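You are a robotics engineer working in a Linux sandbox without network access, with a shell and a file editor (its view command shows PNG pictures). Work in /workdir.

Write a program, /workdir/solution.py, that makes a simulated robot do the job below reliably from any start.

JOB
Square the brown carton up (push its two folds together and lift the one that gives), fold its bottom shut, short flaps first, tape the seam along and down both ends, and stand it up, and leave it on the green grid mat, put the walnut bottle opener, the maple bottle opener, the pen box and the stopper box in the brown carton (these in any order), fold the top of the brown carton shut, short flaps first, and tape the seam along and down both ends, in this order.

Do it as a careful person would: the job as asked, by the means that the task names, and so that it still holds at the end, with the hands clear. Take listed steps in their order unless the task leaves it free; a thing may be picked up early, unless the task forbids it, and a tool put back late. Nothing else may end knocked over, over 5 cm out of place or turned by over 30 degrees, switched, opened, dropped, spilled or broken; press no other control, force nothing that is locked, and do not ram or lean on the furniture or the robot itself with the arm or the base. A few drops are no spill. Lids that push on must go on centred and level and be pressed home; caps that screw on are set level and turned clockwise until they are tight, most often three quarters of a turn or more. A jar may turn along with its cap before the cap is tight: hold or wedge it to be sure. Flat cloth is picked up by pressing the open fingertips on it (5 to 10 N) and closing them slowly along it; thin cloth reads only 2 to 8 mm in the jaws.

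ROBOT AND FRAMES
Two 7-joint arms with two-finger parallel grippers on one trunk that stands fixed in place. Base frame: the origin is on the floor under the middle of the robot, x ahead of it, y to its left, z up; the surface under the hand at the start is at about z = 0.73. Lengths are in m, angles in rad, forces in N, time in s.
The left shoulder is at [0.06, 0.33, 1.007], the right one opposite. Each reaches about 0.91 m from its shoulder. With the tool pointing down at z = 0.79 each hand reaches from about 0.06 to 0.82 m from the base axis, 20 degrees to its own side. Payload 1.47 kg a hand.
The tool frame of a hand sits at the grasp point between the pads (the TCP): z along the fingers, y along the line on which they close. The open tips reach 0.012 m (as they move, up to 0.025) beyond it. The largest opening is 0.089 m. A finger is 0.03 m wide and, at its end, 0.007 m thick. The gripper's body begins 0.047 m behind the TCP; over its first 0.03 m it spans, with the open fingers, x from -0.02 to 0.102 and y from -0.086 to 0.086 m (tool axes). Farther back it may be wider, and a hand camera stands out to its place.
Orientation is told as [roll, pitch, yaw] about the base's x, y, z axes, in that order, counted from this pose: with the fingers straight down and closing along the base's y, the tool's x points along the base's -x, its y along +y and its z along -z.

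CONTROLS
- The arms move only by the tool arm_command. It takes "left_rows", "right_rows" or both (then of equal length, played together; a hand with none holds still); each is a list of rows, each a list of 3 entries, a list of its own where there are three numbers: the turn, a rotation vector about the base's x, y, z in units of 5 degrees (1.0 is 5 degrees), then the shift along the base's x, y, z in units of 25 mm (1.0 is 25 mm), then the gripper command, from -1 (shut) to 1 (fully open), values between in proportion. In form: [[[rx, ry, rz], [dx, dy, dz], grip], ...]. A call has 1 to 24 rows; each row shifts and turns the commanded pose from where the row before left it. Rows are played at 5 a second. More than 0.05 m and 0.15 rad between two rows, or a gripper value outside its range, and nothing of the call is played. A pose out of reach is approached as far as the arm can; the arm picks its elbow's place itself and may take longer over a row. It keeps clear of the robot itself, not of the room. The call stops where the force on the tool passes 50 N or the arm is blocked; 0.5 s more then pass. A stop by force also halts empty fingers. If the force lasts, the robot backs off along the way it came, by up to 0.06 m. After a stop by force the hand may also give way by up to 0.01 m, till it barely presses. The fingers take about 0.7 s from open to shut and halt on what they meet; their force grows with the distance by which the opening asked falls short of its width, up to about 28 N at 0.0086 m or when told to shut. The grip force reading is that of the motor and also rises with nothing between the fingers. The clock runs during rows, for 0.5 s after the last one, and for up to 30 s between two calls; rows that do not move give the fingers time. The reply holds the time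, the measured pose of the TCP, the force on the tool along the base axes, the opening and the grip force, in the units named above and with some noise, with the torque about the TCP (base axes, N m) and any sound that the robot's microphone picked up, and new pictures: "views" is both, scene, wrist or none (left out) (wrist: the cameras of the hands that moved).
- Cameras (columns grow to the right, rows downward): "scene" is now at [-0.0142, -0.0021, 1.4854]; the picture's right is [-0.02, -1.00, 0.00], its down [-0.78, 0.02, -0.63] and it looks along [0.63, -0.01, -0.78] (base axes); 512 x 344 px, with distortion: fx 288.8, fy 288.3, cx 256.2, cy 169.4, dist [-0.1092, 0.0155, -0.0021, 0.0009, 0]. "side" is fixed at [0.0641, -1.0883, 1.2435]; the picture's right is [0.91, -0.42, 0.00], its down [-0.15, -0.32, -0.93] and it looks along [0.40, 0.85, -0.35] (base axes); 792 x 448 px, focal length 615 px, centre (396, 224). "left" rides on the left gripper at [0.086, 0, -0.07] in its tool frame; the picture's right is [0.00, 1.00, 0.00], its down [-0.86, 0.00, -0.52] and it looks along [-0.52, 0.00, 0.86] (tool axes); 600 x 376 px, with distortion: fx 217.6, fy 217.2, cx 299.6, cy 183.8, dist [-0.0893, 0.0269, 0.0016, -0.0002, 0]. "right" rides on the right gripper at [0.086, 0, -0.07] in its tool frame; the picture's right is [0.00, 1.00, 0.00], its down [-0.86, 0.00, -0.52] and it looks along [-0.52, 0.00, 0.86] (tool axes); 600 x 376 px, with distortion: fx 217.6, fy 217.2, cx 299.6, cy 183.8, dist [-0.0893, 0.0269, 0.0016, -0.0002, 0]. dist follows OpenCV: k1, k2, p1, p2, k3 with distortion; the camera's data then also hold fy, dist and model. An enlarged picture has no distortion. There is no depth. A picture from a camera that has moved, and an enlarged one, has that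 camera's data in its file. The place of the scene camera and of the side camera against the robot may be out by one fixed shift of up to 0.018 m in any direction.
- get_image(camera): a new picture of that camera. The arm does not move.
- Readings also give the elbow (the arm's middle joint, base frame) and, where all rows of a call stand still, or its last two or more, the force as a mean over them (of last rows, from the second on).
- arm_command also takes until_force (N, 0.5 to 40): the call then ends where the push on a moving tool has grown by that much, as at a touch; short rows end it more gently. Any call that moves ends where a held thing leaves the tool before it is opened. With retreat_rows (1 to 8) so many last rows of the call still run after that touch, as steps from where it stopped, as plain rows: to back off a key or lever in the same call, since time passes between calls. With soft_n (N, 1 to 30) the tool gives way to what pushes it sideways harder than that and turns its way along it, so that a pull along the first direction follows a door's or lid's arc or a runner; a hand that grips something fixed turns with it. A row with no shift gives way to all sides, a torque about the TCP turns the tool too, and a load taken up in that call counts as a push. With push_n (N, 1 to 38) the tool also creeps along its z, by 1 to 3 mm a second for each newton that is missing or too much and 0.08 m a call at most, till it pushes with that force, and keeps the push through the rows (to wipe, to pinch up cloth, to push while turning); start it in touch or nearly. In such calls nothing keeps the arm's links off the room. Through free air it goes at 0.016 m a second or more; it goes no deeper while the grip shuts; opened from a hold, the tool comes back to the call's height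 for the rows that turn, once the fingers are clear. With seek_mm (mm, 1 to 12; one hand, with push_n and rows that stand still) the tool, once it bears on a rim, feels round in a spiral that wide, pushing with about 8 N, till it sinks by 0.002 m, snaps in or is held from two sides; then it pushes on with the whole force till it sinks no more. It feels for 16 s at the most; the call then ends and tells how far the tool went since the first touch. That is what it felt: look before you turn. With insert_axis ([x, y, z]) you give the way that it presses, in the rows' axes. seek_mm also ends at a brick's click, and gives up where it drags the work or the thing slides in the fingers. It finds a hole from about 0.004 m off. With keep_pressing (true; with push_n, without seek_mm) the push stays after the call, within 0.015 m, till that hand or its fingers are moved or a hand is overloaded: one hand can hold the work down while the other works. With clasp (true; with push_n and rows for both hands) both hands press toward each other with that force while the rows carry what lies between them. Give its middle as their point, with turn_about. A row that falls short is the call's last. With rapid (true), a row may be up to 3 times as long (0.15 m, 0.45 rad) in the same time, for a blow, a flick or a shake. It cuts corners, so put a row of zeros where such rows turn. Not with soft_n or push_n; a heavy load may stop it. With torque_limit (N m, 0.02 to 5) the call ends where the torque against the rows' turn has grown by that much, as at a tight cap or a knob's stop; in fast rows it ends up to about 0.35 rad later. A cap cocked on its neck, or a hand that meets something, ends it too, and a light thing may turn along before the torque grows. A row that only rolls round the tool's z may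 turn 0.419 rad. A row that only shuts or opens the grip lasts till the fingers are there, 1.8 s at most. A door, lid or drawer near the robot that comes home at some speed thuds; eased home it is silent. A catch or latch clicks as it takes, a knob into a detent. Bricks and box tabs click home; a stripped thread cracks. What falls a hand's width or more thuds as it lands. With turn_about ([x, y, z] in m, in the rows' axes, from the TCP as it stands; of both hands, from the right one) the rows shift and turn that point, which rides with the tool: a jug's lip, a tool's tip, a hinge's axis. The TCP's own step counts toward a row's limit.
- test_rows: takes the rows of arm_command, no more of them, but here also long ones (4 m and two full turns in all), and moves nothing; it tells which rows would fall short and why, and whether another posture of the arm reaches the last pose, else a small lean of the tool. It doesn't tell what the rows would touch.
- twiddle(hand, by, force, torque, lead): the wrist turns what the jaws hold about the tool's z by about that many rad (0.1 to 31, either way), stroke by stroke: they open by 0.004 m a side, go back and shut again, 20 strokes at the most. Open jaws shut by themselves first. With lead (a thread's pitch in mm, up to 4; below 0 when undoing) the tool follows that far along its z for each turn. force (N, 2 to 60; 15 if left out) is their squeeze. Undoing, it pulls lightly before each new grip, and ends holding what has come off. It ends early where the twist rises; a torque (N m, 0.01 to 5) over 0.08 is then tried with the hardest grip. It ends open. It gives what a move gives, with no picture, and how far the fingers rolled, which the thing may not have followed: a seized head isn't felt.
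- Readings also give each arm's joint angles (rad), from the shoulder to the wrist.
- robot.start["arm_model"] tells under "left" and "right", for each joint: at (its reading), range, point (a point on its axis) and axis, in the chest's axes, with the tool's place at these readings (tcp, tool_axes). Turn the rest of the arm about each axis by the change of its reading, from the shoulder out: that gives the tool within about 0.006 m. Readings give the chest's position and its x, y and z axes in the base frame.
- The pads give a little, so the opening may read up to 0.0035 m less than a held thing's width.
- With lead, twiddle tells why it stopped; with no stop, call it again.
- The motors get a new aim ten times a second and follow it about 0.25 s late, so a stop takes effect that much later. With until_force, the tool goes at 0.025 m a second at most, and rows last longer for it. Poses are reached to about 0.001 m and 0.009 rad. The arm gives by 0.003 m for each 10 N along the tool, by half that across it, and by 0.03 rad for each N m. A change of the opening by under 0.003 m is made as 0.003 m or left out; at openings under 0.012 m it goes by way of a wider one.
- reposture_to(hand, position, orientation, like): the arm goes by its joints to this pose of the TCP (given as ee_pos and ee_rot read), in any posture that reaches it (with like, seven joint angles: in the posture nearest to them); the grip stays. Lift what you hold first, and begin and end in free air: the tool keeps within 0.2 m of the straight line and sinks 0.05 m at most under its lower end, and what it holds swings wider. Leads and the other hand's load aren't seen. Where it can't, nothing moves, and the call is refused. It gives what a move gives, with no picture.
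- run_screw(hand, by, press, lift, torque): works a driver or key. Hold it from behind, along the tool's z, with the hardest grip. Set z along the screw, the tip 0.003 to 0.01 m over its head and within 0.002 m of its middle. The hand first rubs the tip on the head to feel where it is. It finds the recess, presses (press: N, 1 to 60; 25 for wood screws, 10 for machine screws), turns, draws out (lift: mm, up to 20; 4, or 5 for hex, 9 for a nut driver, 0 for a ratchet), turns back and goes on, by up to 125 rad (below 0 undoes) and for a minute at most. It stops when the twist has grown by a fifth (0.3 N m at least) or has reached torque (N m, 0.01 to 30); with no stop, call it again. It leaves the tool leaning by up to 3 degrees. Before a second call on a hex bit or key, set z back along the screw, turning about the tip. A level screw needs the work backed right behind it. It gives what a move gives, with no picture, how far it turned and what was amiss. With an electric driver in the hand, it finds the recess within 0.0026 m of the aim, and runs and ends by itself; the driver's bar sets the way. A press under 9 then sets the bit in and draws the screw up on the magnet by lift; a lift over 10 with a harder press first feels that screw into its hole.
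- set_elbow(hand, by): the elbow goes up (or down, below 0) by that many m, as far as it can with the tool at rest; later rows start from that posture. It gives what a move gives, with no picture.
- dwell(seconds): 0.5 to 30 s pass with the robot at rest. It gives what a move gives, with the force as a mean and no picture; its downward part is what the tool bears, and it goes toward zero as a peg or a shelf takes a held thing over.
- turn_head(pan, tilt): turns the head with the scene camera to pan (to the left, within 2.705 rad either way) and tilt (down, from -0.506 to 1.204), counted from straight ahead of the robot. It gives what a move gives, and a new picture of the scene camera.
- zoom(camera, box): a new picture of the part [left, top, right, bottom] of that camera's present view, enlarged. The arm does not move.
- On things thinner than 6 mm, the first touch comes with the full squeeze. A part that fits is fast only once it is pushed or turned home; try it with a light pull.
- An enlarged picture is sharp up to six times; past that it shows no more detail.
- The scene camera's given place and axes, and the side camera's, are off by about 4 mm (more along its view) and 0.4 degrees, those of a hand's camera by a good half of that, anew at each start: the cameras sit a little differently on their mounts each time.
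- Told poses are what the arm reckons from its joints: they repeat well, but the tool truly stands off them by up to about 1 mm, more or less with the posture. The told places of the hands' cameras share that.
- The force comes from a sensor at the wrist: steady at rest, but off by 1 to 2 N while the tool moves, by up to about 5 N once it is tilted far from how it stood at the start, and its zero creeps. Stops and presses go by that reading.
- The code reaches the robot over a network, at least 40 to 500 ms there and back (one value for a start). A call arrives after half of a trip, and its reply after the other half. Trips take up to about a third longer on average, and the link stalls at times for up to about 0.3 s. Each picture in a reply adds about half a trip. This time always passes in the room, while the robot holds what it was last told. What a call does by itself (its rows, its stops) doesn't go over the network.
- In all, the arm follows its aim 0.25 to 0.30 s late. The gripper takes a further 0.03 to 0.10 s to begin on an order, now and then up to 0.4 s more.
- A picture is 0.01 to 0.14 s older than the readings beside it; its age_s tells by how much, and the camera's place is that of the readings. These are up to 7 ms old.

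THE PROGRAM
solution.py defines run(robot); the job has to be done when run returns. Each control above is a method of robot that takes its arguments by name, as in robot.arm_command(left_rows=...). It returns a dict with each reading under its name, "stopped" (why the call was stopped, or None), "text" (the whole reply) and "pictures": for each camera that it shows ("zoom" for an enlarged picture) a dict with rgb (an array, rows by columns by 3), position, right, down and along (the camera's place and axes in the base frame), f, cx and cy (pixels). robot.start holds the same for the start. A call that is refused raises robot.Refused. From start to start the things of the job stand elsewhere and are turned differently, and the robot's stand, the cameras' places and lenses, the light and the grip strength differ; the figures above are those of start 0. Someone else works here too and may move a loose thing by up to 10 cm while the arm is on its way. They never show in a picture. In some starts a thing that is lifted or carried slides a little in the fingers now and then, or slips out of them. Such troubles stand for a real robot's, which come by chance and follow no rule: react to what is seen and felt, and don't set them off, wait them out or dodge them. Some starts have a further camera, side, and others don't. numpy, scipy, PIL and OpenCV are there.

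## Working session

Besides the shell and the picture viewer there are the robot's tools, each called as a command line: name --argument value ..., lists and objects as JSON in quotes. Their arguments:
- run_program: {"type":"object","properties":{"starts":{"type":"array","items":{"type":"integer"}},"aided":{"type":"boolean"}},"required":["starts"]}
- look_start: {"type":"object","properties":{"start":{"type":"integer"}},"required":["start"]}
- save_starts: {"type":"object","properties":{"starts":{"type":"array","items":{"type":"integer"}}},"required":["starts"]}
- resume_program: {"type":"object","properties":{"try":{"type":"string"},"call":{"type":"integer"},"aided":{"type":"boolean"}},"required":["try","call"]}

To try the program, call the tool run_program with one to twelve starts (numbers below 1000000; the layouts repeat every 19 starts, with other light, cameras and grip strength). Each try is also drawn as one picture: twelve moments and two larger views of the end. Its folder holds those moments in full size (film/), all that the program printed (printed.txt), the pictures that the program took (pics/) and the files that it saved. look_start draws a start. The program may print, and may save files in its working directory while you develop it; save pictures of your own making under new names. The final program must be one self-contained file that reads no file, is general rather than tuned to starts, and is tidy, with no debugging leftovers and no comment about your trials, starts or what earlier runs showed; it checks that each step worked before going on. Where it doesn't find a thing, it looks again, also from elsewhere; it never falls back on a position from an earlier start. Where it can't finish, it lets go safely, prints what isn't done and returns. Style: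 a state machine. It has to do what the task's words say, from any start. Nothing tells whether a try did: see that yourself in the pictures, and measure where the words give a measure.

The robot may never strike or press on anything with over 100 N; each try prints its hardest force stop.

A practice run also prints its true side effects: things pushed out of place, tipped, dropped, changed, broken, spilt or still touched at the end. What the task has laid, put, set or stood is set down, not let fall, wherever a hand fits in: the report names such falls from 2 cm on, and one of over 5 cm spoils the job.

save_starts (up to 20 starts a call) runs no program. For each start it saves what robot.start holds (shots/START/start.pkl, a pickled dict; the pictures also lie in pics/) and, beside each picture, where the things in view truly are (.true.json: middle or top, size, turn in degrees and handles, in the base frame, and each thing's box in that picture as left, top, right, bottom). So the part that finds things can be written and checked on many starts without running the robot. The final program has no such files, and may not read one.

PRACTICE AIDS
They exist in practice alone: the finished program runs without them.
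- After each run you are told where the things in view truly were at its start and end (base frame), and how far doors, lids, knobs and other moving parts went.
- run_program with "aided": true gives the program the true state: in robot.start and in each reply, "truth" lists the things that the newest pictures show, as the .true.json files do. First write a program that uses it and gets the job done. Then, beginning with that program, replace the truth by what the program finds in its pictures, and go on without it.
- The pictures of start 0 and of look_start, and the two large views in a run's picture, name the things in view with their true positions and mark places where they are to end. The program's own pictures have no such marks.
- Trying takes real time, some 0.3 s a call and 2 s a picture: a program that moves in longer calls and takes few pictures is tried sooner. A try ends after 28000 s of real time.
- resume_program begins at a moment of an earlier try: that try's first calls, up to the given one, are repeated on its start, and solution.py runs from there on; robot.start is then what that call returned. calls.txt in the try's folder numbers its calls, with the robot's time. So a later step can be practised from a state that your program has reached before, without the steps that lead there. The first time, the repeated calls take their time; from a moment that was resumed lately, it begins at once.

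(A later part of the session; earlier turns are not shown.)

run_program --starts '[316,317,318,319,320,321,322,323,324,325,326,327]'

```text
start 316: the program ran to its end; ended at 914 s after 385 calls; force stops 0; side effects: none; picture: runs/107_start316/film.png
truly, at the start (base frame, m): brown carton middle [0.538, -0.185, 0.732], turned -90.0 degrees; green grid mat top [0.538, -0.26, 0.73], turned -90.0 degrees; walnut bottle opener middle [0.473, 0.005, 0.741], turned -90.0 degrees; brown carton inside top [0.496, -0.185, 0.808], turned -90.0 degrees; maple bottle opener middle [0.477, 0.143, 0.741], turned 144.0 degrees; pen box middle [0.603, 0.055, 0.743], turned -180.0 degrees; stopper box middle [0.738, 0.028, 0.749], turned -173.0 degrees; brown carton back bottom flap middle [0.452, -0.335, 0.741], turned to 0.0 degrees (shut 90.0, open 0.0); brown carton front bottom flap middle [0.452, -0.185, 0.732], turned to 0.0 degrees (shut 90.0, open 0.0); brown carton left bottom flap middle [0.456, -0.15, 0.738], turned to 0.0 degrees (shut 90.0, open 0.0); brown carton right bottom flap middle [0.456, -0.37, 0.734], turned to -0.0 degrees (shut 90.0, open 0.0); brown carton back wall middle [0.538, -0.335, 0.741], turned to 178.0 degrees (shut 90.0, open 0.0); catcher bottom middle [0.588, 0.577, 0.762], turned -90.0 degrees; notched catcher side middle [0.588, 0.625, 0.766], turned -90.0 degrees; brown carton left wall middle [0.538, -0.15, 0.738], turned to 2.0 degrees (shut 90.0, open 0.0); brown carton right wall middle [0.538, -0.37, 0.734], turned to 2.0 degrees (shut 90.0, open 0.0)
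truly, at the end (base frame, m): brown carton middle [0.622, -0.156, 0.78], turned -78.0 degrees; green grid mat top [0.538, -0.26, 0.73], turned -90.0 degrees; walnut bottle opener middle [0.544, -0.206, 0.77], turned -160.0 degrees; brown carton inside top [0.547, -0.171, 0.738], turned -78.0 degrees; maple bottle opener middle [0.543, -0.213, 0.748], turned 20.0 degrees; pen box middle [0.538, -0.194, 0.793], turned -161.0 degrees; stopper box middle [0.567, -0.114, 0.756], turned 109.0 degrees; red tape gun middle [0.562, -0.574, 0.759], turned 5.0 degrees; catcher bottom middle [0.588, 0.577, 0.762], turned -90.0 degrees; notched catcher side middle [0.588, 0.625, 0.766], turned -90.0 degrees; notched catcher side middle [0.588, 0.673, 0.766], turned -90.0 degrees
truly, parts that move: brown carton back bottom flap turns from 90 (shut) to 0 (open) degrees: 0 at the start, -13.2 to 90.3 on the way, 90 at the end; brown carton front bottom flap turns from 90 (shut) to 0 (open) degrees: 0 at the start, 0 to 90.3 on the way, 90 at the end; brown carton left bottom flap turns from 90 (shut) to 0 (open) degrees: 0 at the start, -0.8 to 90.9 on the way, 89.7 at the end; brown carton right bottom flap turns from 90 (shut) to 0 (open) degrees: -0 at the start, -0.2 to 90.5 on the way, 89.7 at the end; brown carton back wall turns from 90 (shut) to 0 (open) degrees: 178 at the start, 45 to 178 on the way, 90.3 at the end; brown carton left wall turns from 90 (shut) to 0 (open) degrees: 2 at the start, 2 to 135 on the way, 89.7 at the end; brown carton right wall turns from 90 (shut) to 0 (open) degrees: 2 at the start, 2 to 135 on the way, 89.7 at the end; brown carton back top flap turns from 90 (shut) to 0 (open) degrees: 0 at the start, -2.6 to 90.3 on the way, 90.1 at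 the end
The job is done.

start 317: the program ran to its end; ended at 1088 s after 432 calls; force stops 0; side effects: none; picture: runs/107_start317/film.png
truly, at the start (base frame, m): brown carton middle [0.569, -0.078, 0.732], turned -110.0 degrees; green grid mat top [0.588, -0.11, 0.73], turned -90.0 degrees; walnut bottle opener middle [0.505, 0.165, 0.741], turned -121.0 degrees; brown carton inside top [0.529, -0.064, 0.808], turned -110.0 degrees; maple bottle opener middle [0.491, 0.307, 0.741], turned 119.0 degrees; pen box middle [0.669, 0.28, 0.743], turned -5.0 degrees; stopper box middle [0.789, 0.199, 0.749], turned 59.0 degrees; brown carton back top flap middle [0.599, -0.248, 0.741], turned to 0.0 degrees (shut 90.0, open 0.0); brown carton back wall middle [0.518, -0.219, 0.741], turned to 178.0 degrees (shut 90.0, open 0.0); red tape gun middle [0.609, -0.429, 0.759], turned 8.0 degrees; brown carton front top flap middle [0.65, -0.108, 0.732], turned to 0.0 degrees (shut 90.0, open 0.0); brown carton back bottom flap middle [0.436, -0.19, 0.741], turned to 0.0 degrees (shut 90.0, open 0.0); brown carton right bottom flap middle [0.428, -0.224, 0.734], turned to -0.0 degrees (shut 90.0, open 0.0); brown carton left top flap middle [0.658, -0.073, 0.738], turned to 0.0 degrees (shut 90.0, open 0.0); brown carton left wall middle [0.581, -0.045, 0.738], turned to 2.0 degrees (shut 90.0, open 0.0); brown carton front bottom flap middle [0.488, -0.049, 0.732], turned to 0.0 degrees (shut 90.0, open 0.0)
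truly, at the end (base frame, m): brown carton middle [0.622, -0.133, 0.78], turned -78.0 degrees; green grid mat top [0.588, -0.11, 0.73], turned -90.0 degrees; walnut bottle opener middle [0.543, -0.186, 0.77], turned -159.0 degrees; brown carton inside top [0.547, -0.149, 0.738], turned -78.0 degrees; maple bottle opener middle [0.544, -0.189, 0.748], turned 21.0 degrees; pen box middle [0.537, -0.171, 0.793], turned -161.0 degrees; stopper box middle [0.564, -0.095, 0.756], turned 110.0 degrees
truly, parts that move: brown carton back top flap turns from 90 (shut) to 0 (open) degrees: 0 at the start, -1.7 to 90.3 on the way, 90.2 at the end; brown carton back wall turns from 90 (shut) to 0 (open) degrees: 178 at the start, 46.1 to 178 on the way, 90.1 at the end; brown carton front top flap turns from 90 (shut) to 0 (open) degrees: 0 at the start, -1.6 to 90.3 on the way, 90.2 at the end; brown carton back bottom flap turns from 90 (shut) to 0 (open) degrees: 0 at the start, -13.7 to 90.3 on the way, 90 at the end; brown carton right bottom flap turns from 90 (shut) to 0 (open) degrees: -0 at the start, -0.4 to 90.7 on the way, 89.7 at the end; brown carton left top flap turns from 90 (shut) to 0 (open) degrees: 0 at the start, -1.4 to 91.3 on the way, 89.9 at the end; brown carton left wall turns from 90 (shut) to 0 (open) degrees: 2 at the start, 2 to 133.9 on the way, 89.9 at the end; brown carton front bottom flap turns from 90 (shut) to 0 (open) degrees: 0 at the start, 0 to 90.3 on the way, 90 at the end
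put_gun: the tape gun slipped out of the right hand
pick: the stopper box slipped out of the left hand
pick: the stopper box slipped out of the left hand
pick: a hand met something on its way
The job is done.

start 318: the program ran to its end; ended at 923 s after 372 calls; force stops 0; side effects: none; picture: runs/107_start318/film.png
truly, at the start (base frame, m): brown carton middle [0.586, -0.155, 0.732], turned -87.0 degrees; green grid mat top [0.538, -0.21, 0.73], turned -90.0 degrees; walnut bottle opener middle [0.539, 0.045, 0.741], turned -98.0 degrees; brown carton inside top [0.544, -0.156, 0.808], turned -87.0 degrees; maple bottle opener middle [0.526, 0.178, 0.741], turned 73.0 degrees; pen box middle [0.702, 0.049, 0.743], turned -106.0 degrees; stopper box middle [0.723, 0.208, 0.749], turned 49.0 degrees; brown carton front bottom flap middle [0.5, -0.158, 0.732], turned to 0.0 degrees (shut 90.0, open 0.0); brown carton left bottom flap middle [0.502, -0.123, 0.738], turned to 0.0 degrees (shut 90.0, open 0.0); brown carton back bottom flap middle [0.506, -0.308, 0.741], turned to 0.0 degrees (shut 90.0, open 0.0); brown carton left wall middle [0.584, -0.119, 0.738], turned to 2.0 degrees (shut 90.0, open 0.0); brown carton left top flap middle [0.667, -0.116, 0.738], turned to 0.0 degrees (shut 90.0, open 0.0); brown carton right bottom flap middle [0.512, -0.343, 0.734], turned to -0.0 degrees (shut 90.0, open 0.0); brown carton back wall middle [0.592, -0.304, 0.741], turned to 178.0 degrees (shut 90.0, open 0.0); brown carton front top flap middle [0.672, -0.151, 0.732], turned to 0.0 degrees (shut 90.0, open 0.0); brown carton right wall middle [0.594, -0.34, 0.734], turned to 2.0 degrees (shut 90.0, open 0.0)
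truly, at the end (base frame, m): brown carton middle [0.613, -0.136, 0.78], turned -79.0 degrees; green grid mat top [0.538, -0.21, 0.73], turned -90.0 degrees; walnut bottle opener middle [0.536, -0.192, 0.77], turned -161.0 degrees; brown carton inside top [0.537, -0.151, 0.738], turned -79.0 degrees; maple bottle opener middle [0.535, -0.197, 0.748], turned 23.0 degrees; pen box middle [0.529, -0.178, 0.794], turned -162.0 degrees; stopper box middle [0.562, -0.094, 0.756], turned 107.0 degrees; red tape gun middle [0.573, -0.497, 0.759], turned 30.0 degrees; catcher bottom middle [0.588, 0.627, 0.762], turned -90.0 degrees
truly, parts that move: brown carton front bottom flap turns from 90 (shut) to 0 (open) degrees: 0 at the start, 0 to 90.3 on the way, 90 at the end; brown carton left bottom flap turns from 90 (shut) to 0 (open) degrees: 0 at the start, 0 to 90.9 on the way, 89.7 at the end; brown carton back bottom flap turns from 90 (shut) to 0 (open) degrees: 0 at the start, -12.8 to 90.3 on the way, 90 at the end; brown carton left wall turns from 90 (shut) to 0 (open) degrees: 2 at the start, 2 to 135 on the way, 89.8 at the end; brown carton left top flap turns from 90 (shut) to 0 (open) degrees: 0 at the start, -1.4 to 91.5 on the way, 89.9 at the end; brown carton right bottom flap turns from 90 (shut) to 0 (open) degrees: -0 at the start, -0.7 to 91 on the way, 89.7 at the end; brown carton back wall turns from 90 (shut) to 0 (open) degrees: 178 at the start, 45 to 178 on the way, 90.2 at the end; brown carton front top flap turns from 90 (shut) to 0 (open) degrees: 0 at the start, -1.2 to 90.3 on the way, 90.2 at the end
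The job is done.

start 319: the program ran to its end; ended at 863 s after 380 calls; force stops 0; side effects: none; picture: runs/107_start319/film.png
truly, at the start (base frame, m): brown carton middle [0.588, -0.135, 0.732], turned -90.0 degrees; green grid mat top [0.588, -0.21, 0.73], turned -90.0 degrees; walnut bottle opener middle [0.578, 0.137, 0.741], turned -4.0 degrees; brown carton inside top [0.546, -0.135, 0.808], turned -90.0 degrees; maple bottle opener middle [0.493, 0.168, 0.741], turned -161.0 degrees; pen box middle [0.653, 0.105, 0.743], turned -180.0 degrees; stopper box middle [0.766, 0.155, 0.749], turned -45.0 degrees; brown carton back bottom flap middle [0.502, -0.285, 0.741], turned to 0.0 degrees (shut 90.0, open 0.0); brown carton front bottom flap middle [0.502, -0.135, 0.732], turned to 0.0 degrees (shut 90.0, open 0.0); brown carton left bottom flap middle [0.506, -0.1, 0.738], turned to 0.0 degrees (shut 90.0, open 0.0); brown carton right bottom flap middle [0.506, -0.32, 0.734], turned to -0.0 degrees (shut 90.0, open 0.0); brown carton back wall middle [0.588, -0.285, 0.741], turned to 178.0 degrees (shut 90.0, open 0.0); brown carton left wall middle [0.588, -0.1, 0.738], turned to 2.0 degrees (shut 90.0, open 0.0); brown carton right wall middle [0.588, -0.32, 0.734], turned to 2.0 degrees (shut 90.0, open 0.0); brown carton left top flap middle [0.67, -0.1, 0.738], turned to 0.0 degrees (shut 90.0, open 0.0); brown carton back top flap middle [0.674, -0.285, 0.741], turned to 0.0 degrees (shut 90.0, open 0.0)
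truly, at the end (base frame, m): brown carton middle [0.62, -0.136, 0.78], turned -80.0 degrees; green grid mat top [0.588, -0.21, 0.73], turned -90.0 degrees; walnut bottle opener middle [0.54, -0.186, 0.77], turned 14.0 degrees; brown carton inside top [0.544, -0.15, 0.738], turned -80.0 degrees; maple bottle opener middle [0.541, -0.19, 0.748], turned -162.0 degrees; pen box middle [0.536, -0.171, 0.793], turned -162.0 degrees; stopper box middle [0.567, -0.093, 0.756], turned 108.0 degrees
truly, parts that move: brown carton back bottom flap turns from 90 (shut) to 0 (open) degrees: 0 at the start, -12.3 to 90.3 on the way, 90 at the end; brown carton front bottom flap turns from 90 (shut) to 0 (open) degrees: 0 at the start, 0 to 90.3 on the way, 90 at the end; brown carton left bottom flap turns from 90 (shut) to 0 (open) degrees: 0 at the start, -0.6 to 91.3 on the way, 89.7 at the end; brown carton right bottom flap turns from 90 (shut) to 0 (open) degrees: -0 at the start, -0.6 to 91.9 on the way, 89.7 at the end; brown carton back wall turns from 90 (shut) to 0 (open) degrees: 178 at the start, 45.9 to 178 on the way, 90.3 at the end; brown carton left wall turns from 90 (shut) to 0 (open) degrees: 2 at the start, 2 to 134.1 on the way, 89.7 at the end; brown carton right wall turns from 90 (shut) to 0 (open) degrees: 2 at the start, 2 to 134.1 on the way, 89.7 at the end; brown carton left top flap turns from 90 (shut) to 0 (open) degrees: 0 at the start, -1.4 to 91 on the way, 89.8 at the end
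The job is done.

start 320: the program ran to its end; ended at 930 s after 386 calls; force stops 0; side effects: none; picture: runs/107_start320/film.png
truly, at the start (base frame, m): brown carton middle [0.514, -0.198, 0.732], turned -82.0 degrees; green grid mat top [0.538, -0.16, 0.73], turned -90.0 degrees; walnut bottle opener middle [0.45, 0.081, 0.741], turned -125.0 degrees; brown carton inside top [0.472, -0.203, 0.808], turned -82.0 degrees; maple bottle opener middle [0.536, 0.315, 0.741], turned 5.0 degrees; pen box middle [0.73, 0.128, 0.743], turned -8.0 degrees; stopper box middle [0.844, 0.06, 0.749], turned 179.0 degrees; brown carton left bottom flap middle [0.427, -0.174, 0.738], turned to 0.0 degrees (shut 90.0, open 0.0); brown carton front bottom flap middle [0.428, -0.209, 0.732], turned to 0.0 degrees (shut 90.0, open 0.0); brown carton back bottom flap middle [0.448, -0.357, 0.741], turned to 0.0 degrees (shut 90.0, open 0.0); brown carton left wall middle [0.509, -0.163, 0.738], turned to 2.0 degrees (shut 90.0, open 0.0); brown carton back wall middle [0.533, -0.346, 0.741], turned to 178.0 degrees (shut 90.0, open 0.0); brown carton left top flap middle [0.591, -0.152, 0.738], turned to 0.0 degrees (shut 90.0, open 0.0); brown carton front top flap middle [0.599, -0.186, 0.732], turned to 0.0 degrees (shut 90.0, open 0.0); brown carton back top flap middle [0.619, -0.335, 0.741], turned to 0.0 degrees (shut 90.0, open 0.0)
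truly, at the end (base frame, m): brown carton middle [0.627, -0.132, 0.78], turned -78.0 degrees; green grid mat top [0.538, -0.16, 0.73], turned -90.0 degrees; walnut bottle opener middle [0.55, -0.186, 0.77], turned -160.0 degrees; brown carton inside top [0.552, -0.147, 0.738], turned -78.0 degrees; maple bottle opener middle [0.549, -0.187, 0.748], turned 22.0 degrees; pen box middle [0.544, -0.168, 0.793], turned 19.0 degrees; stopper box middle [0.569, -0.092, 0.756], turned 110.0 degrees; red tape gun middle [0.565, -0.505, 0.759], turned -15.0 degrees
truly, parts that move: brown carton left bottom flap turns from 90 (shut) to 0 (open) degrees: 0 at the start, -0.6 to 91 on the way, 89.7 at the end; brown carton front bottom flap turns from 90 (shut) to 0 (open) degrees: 0 at the start, 0 to 90.3 on the way, 90 at the end; brown carton back bottom flap turns from 90 (shut) to 0 (open) degrees: 0 at the start, -14 to 90.3 on the way, 90 at the end; brown carton left wall turns from 90 (shut) to 0 (open) degrees: 2 at the start, 2 to 134.8 on the way, 89.7 at the end; brown carton back wall turns from 90 (shut) to 0 (open) degrees: 178 at the start, 45.2 to 178 on the way, 90.3 at the end; brown carton left top flap turns from 90 (shut) to 0 (open) degrees: 0 at the start, -1.3 to 92 on the way, 89.9 at the end; brown carton front top flap turns from 90 (shut) to 0 (open) degrees: 0 at the start, -1.7 to 90.3 on the way, 90.2 at the end; brown carton back top flap turns from 90 (shut) to 0 (open) degrees: 0 at the start, -1.3 to 90.3 on the way, 90.2 at the end
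The job is done.

start 321: the program ran to its end; ended at 856 s after 365 calls; force stops 0; side effects: none; picture: runs/107_start321/film.png
truly, at the start (base frame, m): brown carton middle [0.558, -0.138, 0.732], turned -100.0 degrees; green grid mat top [0.538, -0.21, 0.73], turned -90.0 degrees; walnut bottle opener middle [0.436, 0.069, 0.741], turned -105.0 degrees; brown carton inside top [0.516, -0.13, 0.808], turned -100.0 degrees; maple bottle opener middle [0.436, 0.166, 0.741], turned -80.0 degrees; pen box middle [0.614, 0.157, 0.743], turned 104.0 degrees; stopper box middle [0.677, 0.031, 0.749], turned -78.0 degrees; brown carton back bottom flap middle [0.447, -0.27, 0.741], turned to 0.0 degrees (shut 90.0, open 0.0); brown carton back wall middle [0.532, -0.285, 0.741], turned to 178.0 degrees (shut 90.0, open 0.0); brown carton right bottom flap middle [0.444, -0.306, 0.734], turned to -0.0 degrees (shut 90.0, open 0.0); brown carton right wall middle [0.526, -0.32, 0.734], turned to 2.0 degrees (shut 90.0, open 0.0); brown carton front bottom flap middle [0.473, -0.123, 0.732], turned to 0.0 degrees (shut 90.0, open 0.0); brown carton back top flap middle [0.617, -0.3, 0.741], turned to 0.0 degrees (shut 90.0, open 0.0); brown carton left bottom flap middle [0.483, -0.089, 0.738], turned to 0.0 degrees (shut 90.0, open 0.0); brown carton left wall middle [0.564, -0.103, 0.738], turned to 2.0 degrees (shut 90.0, open 0.0); brown carton right top flap middle [0.607, -0.334, 0.734], turned to -0.0 degrees (shut 90.0, open 0.0)
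truly, at the end (base frame, m): brown carton middle [0.619, -0.147, 0.78], turned -78.0 degrees; green grid mat top [0.538, -0.21, 0.73], turned -90.0 degrees; walnut bottle opener middle [0.541, -0.206, 0.77], turned -160.0 degrees; brown carton inside top [0.544, -0.164, 0.738], turned -78.0 degrees; maple bottle opener middle [0.542, -0.206, 0.748], turned -159.0 degrees; pen box middle [0.536, -0.191, 0.794], turned 19.0 degrees; stopper box middle [0.56, -0.107, 0.756], turned 107.0 degrees; red tape gun middle [0.563, -0.522, 0.759], turned 5.0 degrees; catcher bottom middle [0.588, 0.627, 0.762], turned -90.0 degrees
truly, parts that move: brown carton back bottom flap turns from 90 (shut) to 0 (open) degrees: 0 at the start, -14.2 to 90.3 on the way, 90 at the end; brown carton back wall turns from 90 (shut) to 0 (open) degrees: 178 at the start, 45 to 178 on the way, 90.3 at the end; brown carton right bottom flap turns from 90 (shut) to 0 (open) degrees: -0 at the start, -0.5 to 92.1 on the way, 89.7 at the end; brown carton right wall turns from 90 (shut) to 0 (open) degrees: 2 at the start, 2 to 135 on the way, 89.7 at the end; brown carton front bottom flap turns from 90 (shut) to 0 (open) degrees: 0 at the start, 0 to 90.3 on the way, 90 at the end; brown carton back top flap turns from 90 (shut) to 0 (open) degrees: 0 at the start, -2.2 to 90.3 on the way, 90.2 at the end; brown carton left bottom flap turns from 90 (shut) to 0 (open) degrees: 0 at the start, -0.6 to 92.2 on the way, 89.7 at the end; brown carton left wall turns from 90 (shut) to 0 (open) degrees: 2 at the start, 2 to 135 on the way, 89.7 at the end
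The job is done.

start 322: the program ran to its end; ended at 869 s after 395 calls; force stops 0; side effects: none; picture: runs/107_start322/film.png
truly, at the start (base frame, m): brown carton middle [0.569, -0.18, 0.732], turned -88.0 degrees; green grid mat top [0.638, -0.16, 0.73], turned -90.0 degrees; walnut bottle opener middle [0.507, 0.111, 0.741], turned -171.0 degrees; brown carton inside top [0.527, -0.182, 0.808], turned -88.0 degrees; maple bottle opener middle [0.622, 0.179, 0.741], turned 17.0 degrees; pen box middle [0.778, 0.112, 0.743], turned 176.0 degrees; stopper box middle [0.52, 0.267, 0.749], turned -86.0 degrees; brown carton front bottom flap middle [0.483, -0.184, 0.732], turned to 0.0 degrees (shut 90.0, open 0.0); brown carton back bottom flap middle [0.49, -0.334, 0.741], turned to 0.0 degrees (shut 90.0, open 0.0); brown carton left bottom flap middle [0.486, -0.149, 0.738], turned to 0.0 degrees (shut 90.0, open 0.0); brown carton right bottom flap middle [0.495, -0.369, 0.734], turned to -0.0 degrees (shut 90.0, open 0.0); brown carton left wall middle [0.568, -0.145, 0.738], turned to 2.0 degrees (shut 90.0, open 0.0); brown carton back wall middle [0.576, -0.33, 0.741], turned to 178.0 degrees (shut 90.0, open 0.0); brown carton right wall middle [0.577, -0.365, 0.734], turned to 2.0 degrees (shut 90.0, open 0.0); brown carton left top flap middle [0.65, -0.142, 0.738], turned to 0.0 degrees (shut 90.0, open 0.0); brown carton front top flap middle [0.656, -0.177, 0.732], turned to 0.0 degrees (shut 90.0, open 0.0)
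truly, at the end (base frame, m): brown carton middle [0.675, -0.13, 0.78], turned -78.0 degrees; green grid mat top [0.638, -0.16, 0.73], turned -90.0 degrees; walnut bottle opener middle [0.6, -0.193, 0.77], turned -161.0 degrees; brown carton inside top [0.6, -0.147, 0.738], turned -78.0 degrees; maple bottle opener middle [0.599, -0.191, 0.748], turned 22.0 degrees; pen box middle [0.592, -0.175, 0.794], turned -161.0 degrees; stopper box middle [0.617, -0.092, 0.756], turned -69.0 degrees
truly, parts that move: brown carton front bottom flap turns from 90 (shut) to 0 (open) degrees: 0 at the start, 0 to 90.3 on the way, 90 at the end; brown carton back bottom flap turns from 90 (shut) to 0 (open) degrees: 0 at the start, -14.5 to 90.3 on the way, 90 at the end; brown carton left bottom flap turns from 90 (shut) to 0 (open) degrees: 0 at the start, -1.1 to 92.1 on the way, 89.7 at the end; brown carton right bottom flap turns from 90 (shut) to 0 (open) degrees: -0 at the start, -0.6 to 92.6 on the way, 89.7 at the end; brown carton left wall turns from 90 (shut) to 0 (open) degrees: 2 at the start, 2 to 134.4 on the way, 89.7 at the end; brown carton back wall turns from 90 (shut) to 0 (open) degrees: 178 at the start, 45.6 to 178 on the way, 90.3 at the end; brown carton right wall turns from 90 (shut) to 0 (open) degrees: 2 at the start, 2 to 134.4 on the way, 89.7 at the end; brown carton left top flap turns from 90 (shut) to 0 (open) degrees: 0 at the start, -1.3 to 91.3 on the way, 89.9 at the end
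pick: a hand met something on its way
The job is done.

start 323: the program ran to its end; ended at 982 s after 361 calls; force stops 0; side effects: none; picture: runs/107_start323/film.png
truly, at the start (base frame, m): brown carton middle [0.532, -0.108, 0.732], turned -69.0 degrees; green grid mat top [0.588, -0.16, 0.73], turned -90.0 degrees; walnut bottle opener middle [0.511, 0.105, 0.741], turned 102.0 degrees; brown carton inside top [0.493, -0.123, 0.808], turned -69.0 degrees; maple bottle opener middle [0.489, 0.262, 0.741], turned -11.0 degrees; pen box middle [0.639, 0.276, 0.743], turned 44.0 degrees; stopper box middle [0.688, 0.111, 0.749], turned 45.0 degrees; brown carton left bottom flap middle [0.443, -0.105, 0.738], turned to 0.0 degrees (shut 90.0, open 0.0); brown carton front bottom flap middle [0.452, -0.139, 0.732], turned to 0.0 degrees (shut 90.0, open 0.0); brown carton back bottom flap middle [0.506, -0.279, 0.741], turned to 0.0 degrees (shut 90.0, open 0.0); brown carton left wall middle [0.52, -0.075, 0.738], turned to 2.0 degrees (shut 90.0, open 0.0); brown carton back wall middle [0.586, -0.247, 0.741], turned to 178.0 degrees (shut 90.0, open 0.0); brown carton right bottom flap middle [0.522, -0.31, 0.734], turned to -0.0 degrees (shut 90.0, open 0.0); brown carton right wall middle [0.599, -0.28, 0.734], turned to 2.0 degrees (shut 90.0, open 0.0); brown carton left top flap middle [0.596, -0.045, 0.738], turned to 0.0 degrees (shut 90.0, open 0.0); brown carton front top flap middle [0.613, -0.076, 0.732], turned to 0.0 degrees (shut 90.0, open 0.0)
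truly, at the end (base frame, m): brown carton middle [0.622, -0.133, 0.78], turned -78.0 degrees; green grid mat top [0.588, -0.16, 0.73], turned -90.0 degrees; walnut bottle opener middle [0.543, -0.184, 0.77], turned 16.0 degrees; brown carton inside top [0.547, -0.149, 0.738], turned -78.0 degrees; maple bottle opener middle [0.545, -0.189, 0.748], turned -160.0 degrees; pen box middle [0.537, -0.17, 0.793], turned 18.0 degrees; stopper box middle [0.57, -0.092, 0.756], turned 110.0 degrees
truly, parts that move: brown carton left bottom flap turns from 90 (shut) to 0 (open) degrees: 0 at the start, 0 to 91.2 on the way, 89.7 at the end; brown carton front bottom flap turns from 90 (shut) to 0 (open) degrees: 0 at the start, 0 to 90.3 on the way, 90 at the end; brown carton back bottom flap turns from 90 (shut) to 0 (open) degrees: 0 at the start, -14.5 to 90.3 on the way, 90 at the end; brown carton left wall turns from 90 (shut) to 0 (open) degrees: 2 at the start, 2 to 135 on the way, 89.8 at the end; brown carton back wall turns from 90 (shut) to 0 (open) degrees: 178 at the start, 45 to 178 on the way, 90.2 at the end; brown carton right bottom flap turns from 90 (shut) to 0 (open) degrees: -0 at the start, -0 to 91.4 on the way, 89.7 at the end; brown carton right wall turns from 90 (shut) to 0 (open) degrees: 2 at the start, 2 to 135 on the way, 89.8 at the end; brown carton left top flap turns from 90 (shut) to 0 (open) degrees: 0 at the start, -1.2 to 91.4 on the way, 89.9 at the end
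The job is done.

start 324: the program ran to its end; ended at 1097 s after 419 calls; force stops 0; side effects: none; picture: runs/107_start324/film.png
truly, at the start (base frame, m): brown carton middle [0.494, -0.11, 0.732], turned -74.0 degrees; green grid mat top [0.538, -0.21, 0.73], turned -90.0 degrees; walnut bottle opener middle [0.477, 0.09, 0.741], turned -67.0 degrees; brown carton inside top [0.453, -0.121, 0.808], turned -74.0 degrees; maple bottle opener middle [0.51, 0.238, 0.741], turned 153.0 degrees; pen box middle [0.648, 0.09, 0.743], turned 175.0 degrees; stopper box middle [0.744, 0.119, 0.749], turned -105.0 degrees; brown carton back wall middle [0.535, -0.254, 0.741], turned to 178.0 degrees (shut 90.0, open 0.0); brown carton back top flap middle [0.618, -0.231, 0.741], turned to 0.0 degrees (shut 90.0, open 0.0); brown carton right wall middle [0.544, -0.288, 0.734], turned to 2.0 degrees (shut 90.0, open 0.0); brown carton right top flap middle [0.624, -0.266, 0.734], turned to -0.0 degrees (shut 90.0, open 0.0); brown carton back bottom flap middle [0.452, -0.278, 0.741], turned to 0.0 degrees (shut 90.0, open 0.0); brown carton right bottom flap middle [0.465, -0.31, 0.734], turned to -0.0 degrees (shut 90.0, open 0.0); brown carton front top flap middle [0.577, -0.086, 0.732], turned to 0.0 degrees (shut 90.0, open 0.0); brown carton left wall middle [0.484, -0.076, 0.738], turned to 2.0 degrees (shut 90.0, open 0.0); brown carton left top flap middle [0.564, -0.054, 0.738], turned to 0.0 degrees (shut 90.0, open 0.0)
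truly, at the end (base frame, m): brown carton middle [0.617, -0.137, 0.78], turned -78.0 degrees; green grid mat top [0.538, -0.21, 0.73], turned -90.0 degrees; walnut bottle opener middle [0.54, -0.191, 0.77], turned -161.0 degrees; brown carton inside top [0.542, -0.153, 0.738], turned -78.0 degrees; maple bottle opener middle [0.537, -0.19, 0.748], turned 17.0 degrees; pen box middle [0.533, -0.176, 0.793], turned -162.0 degrees; stopper box middle [0.559, -0.096, 0.756], turned 108.0 degrees; catcher bottom middle [0.588, 0.627, 0.762], turned -90.0 degrees
truly, parts that move: brown carton back wall turns from 90 (shut) to 0 (open) degrees: 178 at the start, 45 to 178 on the way, 90.2 at the end; brown carton back top flap turns from 90 (shut) to 0 (open) degrees: 0 at the start, -2.1 to 90.3 on the way, 90.1 at the end; brown carton right wall turns from 90 (shut) to 0 (open) degrees: 2 at the start, 2 to 135 on the way, 89.8 at the end; brown carton right top flap turns from 90 (shut) to 0 (open) degrees: -0 at the start, -0 to 90.3 on the way, 89.8 at the end; brown carton back bottom flap turns from 90 (shut) to 0 (open) degrees: 0 at the start, -14.4 to 90.3 on the way, 90 at the end; brown carton right bottom flap turns from 90 (shut) to 0 (open) degrees: -0 at the start, -0.3 to 91.2 on the way, 89.7 at the end; brown carton front top flap turns from 90 (shut) to 0 (open) degrees: 0 at the start, -1.5 to 90.3 on the way, 90.1 at the end; brown carton left wall turns from 90 (shut) to 0 (open) degrees: 2 at the start, 2 to 135 on the way, 89.8 at the end
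lift_gun: the tape gun slipped out of the right hand
pick: the stopper box slipped out of the left hand
The job is done.

start 325: the program ran to its end; ended at 1055 s after 385 calls; force stops 0; side effects: none; picture: runs/107_start325/film.png
truly, at the start (base frame, m): brown carton middle [0.638, -0.185, 0.732], turned -90.0 degrees; green grid mat top [0.638, -0.26, 0.73], turned -90.0 degrees; walnut bottle opener middle [0.573, 0.005, 0.741], turned -90.0 degrees; brown carton inside top [0.596, -0.185, 0.808], turned -90.0 degrees; maple bottle opener middle [0.601, 0.136, 0.741], turned 178.0 degrees; pen box middle [0.745, 0.128, 0.743], turned 96.0 degrees; stopper box middle [0.705, -0.003, 0.749], turned 33.0 degrees; brown carton back bottom flap middle [0.552, -0.335, 0.741], turned to 0.0 degrees (shut 90.0, open 0.0); brown carton right bottom flap middle [0.556, -0.37, 0.734], turned to -0.0 degrees (shut 90.0, open 0.0); brown carton front bottom flap middle [0.552, -0.185, 0.732], turned to 0.0 degrees (shut 90.0, open 0.0); brown carton left bottom flap middle [0.556, -0.15, 0.738], turned to 0.0 degrees (shut 90.0, open 0.0); brown carton back wall middle [0.638, -0.335, 0.741], turned to 178.0 degrees (shut 90.0, open 0.0); brown carton right wall middle [0.638, -0.37, 0.734], turned to 2.0 degrees (shut 90.0, open 0.0); brown carton left wall middle [0.638, -0.15, 0.738], turned to 2.0 degrees (shut 90.0, open 0.0); brown carton back top flap middle [0.724, -0.335, 0.741], turned to 0.0 degrees (shut 90.0, open 0.0); brown carton right top flap middle [0.72, -0.37, 0.734], turned to -0.0 degrees (shut 90.0, open 0.0)
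truly, at the end (base frame, m): brown carton middle [0.668, -0.175, 0.78], turned -77.0 degrees; green grid mat top [0.638, -0.26, 0.73], turned -90.0 degrees; walnut bottle opener middle [0.591, -0.234, 0.77], turned -161.0 degrees; brown carton inside top [0.594, -0.192, 0.738], turned -77.0 degrees; maple bottle opener middle [0.592, -0.236, 0.748], turned -159.0 degrees; pen box middle [0.584, -0.218, 0.794], turned 19.0 degrees; stopper box middle [0.617, -0.135, 0.756], turned -70.0 degrees
truly, parts that move: brown carton back bottom flap turns from 90 (shut) to 0 (open) degrees: 0 at the start, -14.9 to 90.3 on the way, 90 at the end; brown carton right bottom flap turns from 90 (shut) to 0 (open) degrees: -0 at the start, -0.3 to 91.1 on the way, 89.7 at the end; brown carton front bottom flap turns from 90 (shut) to 0 (open) degrees: 0 at the start, 0 to 90.3 on the way, 90 at the end; brown carton left bottom flap turns from 90 (shut) to 0 (open) degrees: 0 at the start, -0.1 to 91.3 on the way, 89.7 at the end; brown carton back wall turns from 90 (shut) to 0 (open) degrees: 178 at the start, 45 to 178 on the way, 90.4 at the end; brown carton right wall turns from 90 (shut) to 0 (open) degrees: 2 at the start, 2 to 135 on the way, 89.6 at the end; brown carton left wall turns from 90 (shut) to 0 (open) degrees: 2 at the start, 2 to 135 on the way, 89.6 at the end; brown carton back top flap turns from 90 (shut) to 0 (open) degrees: 0 at the start, -1.6 to 90.3 on the way, 90.1 at the end
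The job is done.

start 326: the program ran to its end; ended at 930 s after 368 calls; force stops 0; side effects: none; picture: runs/107_start326/film.png
truly, at the start (base frame, m): brown carton middle [0.53, -0.025, 0.732], turned -68.0 degrees; green grid mat top [0.538, -0.11, 0.73], turned -90.0 degrees; walnut bottle opener middle [0.499, 0.157, 0.741], turned -81.0 degrees; brown carton inside top [0.491, -0.041, 0.808], turned -68.0 degrees; maple bottle opener middle [0.472, 0.258, 0.741], turned -93.0 degrees; pen box middle [0.603, 0.205, 0.743], turned -180.0 degrees; stopper box middle [0.685, 0.183, 0.749], turned -121.0 degrees; brown carton back bottom flap middle [0.506, -0.196, 0.741], turned to 0.0 degrees (shut 90.0, open 0.0); brown carton front bottom flap middle [0.45, -0.057, 0.732], turned to 0.0 degrees (shut 90.0, open 0.0); brown carton left bottom flap middle [0.441, -0.023, 0.738], turned to 0.0 degrees (shut 90.0, open 0.0); brown carton right bottom flap middle [0.522, -0.228, 0.734], turned to -0.0 degrees (shut 90.0, open 0.0); brown carton back wall middle [0.586, -0.164, 0.741], turned to 178.0 degrees (shut 90.0, open 0.0); brown carton left wall middle [0.517, 0.007, 0.738], turned to 2.0 degrees (shut 90.0, open 0.0); brown carton right wall middle [0.599, -0.197, 0.734], turned to 2.0 degrees (shut 90.0, open 0.0); brown carton left top flap middle [0.594, 0.038, 0.738], turned to 0.0 degrees (shut 90.0, open 0.0); brown carton back top flap middle [0.666, -0.132, 0.741], turned to 0.0 degrees (shut 90.0, open 0.0)
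truly, at the end (base frame, m): brown carton middle [0.614, -0.131, 0.78], turned -76.0 degrees; green grid mat top [0.538, -0.11, 0.73], turned -90.0 degrees; walnut bottle opener middle [0.538, -0.19, 0.77], turned -158.0 degrees; brown carton inside top [0.54, -0.15, 0.738], turned -76.0 degrees; maple bottle opener middle [0.539, -0.193, 0.748], turned -157.0 degrees; pen box middle [0.532, -0.176, 0.794], turned -158.0 degrees; stopper box middle [0.557, -0.091, 0.756], turned 111.0 degrees
truly, parts that move: brown carton back bottom flap turns from 90 (shut) to 0 (open) degrees: 0 at the start, -14.7 to 90.3 on the way, 90 at the end; brown carton front bottom flap turns from 90 (shut) to 0 (open) degrees: 0 at the start, 0 to 90.3 on the way, 90 at the end; brown carton left bottom flap turns from 90 (shut) to 0 (open) degrees: 0 at the start, -0.2 to 91.9 on the way, 89.7 at the end; brown carton right bottom flap turns from 90 (shut) to 0 (open) degrees: -0 at the start, -0.6 to 92.1 on the way, 89.7 at the end; brown carton back wall turns from 90 (shut) to 0 (open) degrees: 178 at the start, 45 to 178 on the way, 90.2 at the end; brown carton left wall turns from 90 (shut) to 0 (open) degrees: 2 at the start, 2 to 135 on the way, 89.8 at the end; brown carton right wall turns from 90 (shut) to 0 (open) degrees: 2 at the start, 2 to 135 on the way, 89.8 at the end; brown carton left top flap turns from 90 (shut) to 0 (open) degrees: 0 at the start, -1.3 to 91.7 on the way, 89.9 at the end
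The job is done.

start 327: the program ran to its end; ended at 999 s after 408 calls; force stops 1, the hardest at 50 N; side effects: none; picture: runs/107_start327/film.png
truly, at the start (base frame, m): brown carton middle [0.538, 0.015, 0.732], turned -90.0 degrees; green grid mat top [0.538, -0.06, 0.73], turned -90.0 degrees; walnut bottle opener middle [0.473, 0.205, 0.741], turned -90.0 degrees; brown carton inside top [0.496, 0.015, 0.808], turned -90.0 degrees; maple bottle opener middle [0.433, 0.366, 0.741], turned -88.0 degrees; pen box middle [0.603, 0.255, 0.743], turned -180.0 degrees; stopper box middle [0.693, 0.27, 0.749], turned -122.0 degrees; brown carton back bottom flap middle [0.452, -0.135, 0.741], turned to 0.0 degrees (shut 90.0, open 0.0); brown carton front bottom flap middle [0.452, 0.015, 0.732], turned to 0.0 degrees (shut 90.0, open 0.0); brown carton left bottom flap middle [0.456, 0.05, 0.738], turned to 0.0 degrees (shut 90.0, open 0.0); brown carton back wall middle [0.538, -0.135, 0.741], turned to 178.0 degrees (shut 90.0, open 0.0); brown carton right bottom flap middle [0.456, -0.17, 0.734], turned to -0.0 degrees (shut 90.0, open 0.0); brown carton left wall middle [0.538, 0.05, 0.738], turned to 2.0 degrees (shut 90.0, open 0.0); brown carton right wall middle [0.538, -0.17, 0.734], turned to 2.0 degrees (shut 90.0, open 0.0); brown carton back top flap middle [0.624, -0.135, 0.741], turned to 0.0 degrees (shut 90.0, open 0.0); brown carton front top flap middle [0.624, 0.015, 0.732], turned to 0.0 degrees (shut 90.0, open 0.0)
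truly, at the end (base frame, m): brown carton middle [0.617, -0.081, 0.78], turned -77.0 degrees; green grid mat top [0.538, -0.06, 0.73], turned -90.0 degrees; walnut bottle opener middle [0.541, -0.14, 0.77], turned -159.0 degrees; brown carton inside top [0.542, -0.099, 0.738], turned -77.0 degrees; maple bottle opener middle [0.54, -0.143, 0.748], turned -161.0 degrees; pen box middle [0.535, -0.128, 0.794], turned -161.0 degrees; stopper box middle [0.566, -0.04, 0.756], turned 110.0 degrees
truly, parts that move: brown carton back bottom flap turns from 90 (shut) to 0 (open) degrees: 0 at the start, -13.5 to 90.3 on the way, 90 at the end; brown carton front bottom flap turns from 90 (shut) to 0 (open) degrees: 0 at the start, 0 to 90.3 on the way, 90 at the end; brown carton left bottom flap turns from 90 (shut) to 0 (open) degrees: 0 at the start, -0.1 to 91.3 on the way, 89.7 at the end; brown carton back wall turns from 90 (shut) to 0 (open) degrees: 178 at the start, 45.9 to 178 on the way, 90.3 at the end; brown carton right bottom flap turns from 90 (shut) to 0 (open) degrees: -0 at the start, -0.6 to 91.3 on the way, 89.7 at the end; brown carton left wall turns from 90 (shut) to 0 (open) degrees: 2 at the start, 2 to 134.1 on the way, 89.7 at the end; brown carton right wall turns from 90 (shut) to 0 (open) degrees: 2 at the start, 2 to 134.1 on the way, 89.7 at the end; brown carton back top flap turns from 90 (shut) to 0 (open) degrees: 0 at the start, -1.8 to 90.3 on the way, 90.2 at the end
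first_end: stopped in row 11 (left hand): the force on the tool passed its limit at 50 N (the readings are from after the stop); the commanded pose is now the measured one
The job is done.
```

```bash
cd /workdir && cat tools/ends.py && python3 tools/ends.py tmp/e107a.png runs/107_start31[6-9] && python3 tools/ends.py tmp/e107b.png runs/107_start32[0-3] && python3 tools/ends.py tmp/e107c.png runs/107_start32[4-7]; ls runs/107_start327 runs/107_start327/pics | head -80
```

```text
import sys,glob,os,re
from PIL import Image, ImageDraw
out=sys.argv[1]; runs=sys.argv[2:]
W,H=300,188
M=Image.new('RGB',(W*5,H*len(runs)))
for r,d in enumerate(runs):
    pics=sorted(glob.glob(d+'/pics/*.png'),key=lambda p:int(os.path.basename(p).split('_')[0]))
    names=[os.path.basename(p)[:-4].split('_') for p in pics]
    # check_tape: zoom, left, right in turn
    pairs=[(pics[i],pics[i+1]) for i in range(3,len(pics)-1) if names[i][1]=='left' and names[i+1][1]=='right' and int(names[i][0])>100 and int(names[i+1][0])-int(names[i][0])<6]
    sel=[*pairs[0],*pairs[-1]] if pairs else []
    for c,p in enumerate(sel): M.paste(Image.open(p).convert('RGB').resize((W,H)),(c*W,r*H))
    f=Image.open(d+'/film.png').convert('RGB'); M.paste(f.crop((960,400,1280,600)).resize((W,H)),(4*W,r*H))
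    ImageDraw.Draw(M).text((4,r*H+4),os.path.basename(d)+' pairs %d'%len(pairs),fill=(255,255,0))
M.save(out)
runs/107_start327:
calls.txt
film
film.png
pics
printed.txt
solution.py

runs/107_start327/pics:
000_left.json
000_left.png
000_right.json
000_right.png
000_scene.json
000_scene.png
000_side.json
000_side.png
002_left.json
002_left.png
003_right.json
003_right.png
006_left.json
006_left.png
009_right.json
009_right.png
013_scene.json
013_scene.png
014_zoom.json
014_zoom.png
015_zoom.json
015_zoom.png
016_zoom.json
016_zoom.png
017_zoom.json
017_zoom.png
018_zoom.json
018_zoom.png
020_zoom.json
020_zoom.png
021_zoom.json
021_zoom.png
025_left.json
025_left.png
049_zoom.json
049_zoom.png
063_zoom.json
063_zoom.png
075_zoom.json
075_zoom.png
097_zoom.json
097_zoom.png
105_right.json
105_right.png
110_right.json
110_right.png
116_right.json
116_right.png
118_right.json
118_right.png
175_right.json
175_right.png
178_zoom.json
178_zoom.png
181_left.json
181_left.png
184_right.json
184_right.png
186_zoom.json
186_zoom.png
203_zoom.json
203_zoom.png
205_zoom.json
205_zoom.png
207_left.json
207_left.png
211_zoom.json
211_zoom.png
214_left.json
214_left.png
220_zoom.json
```

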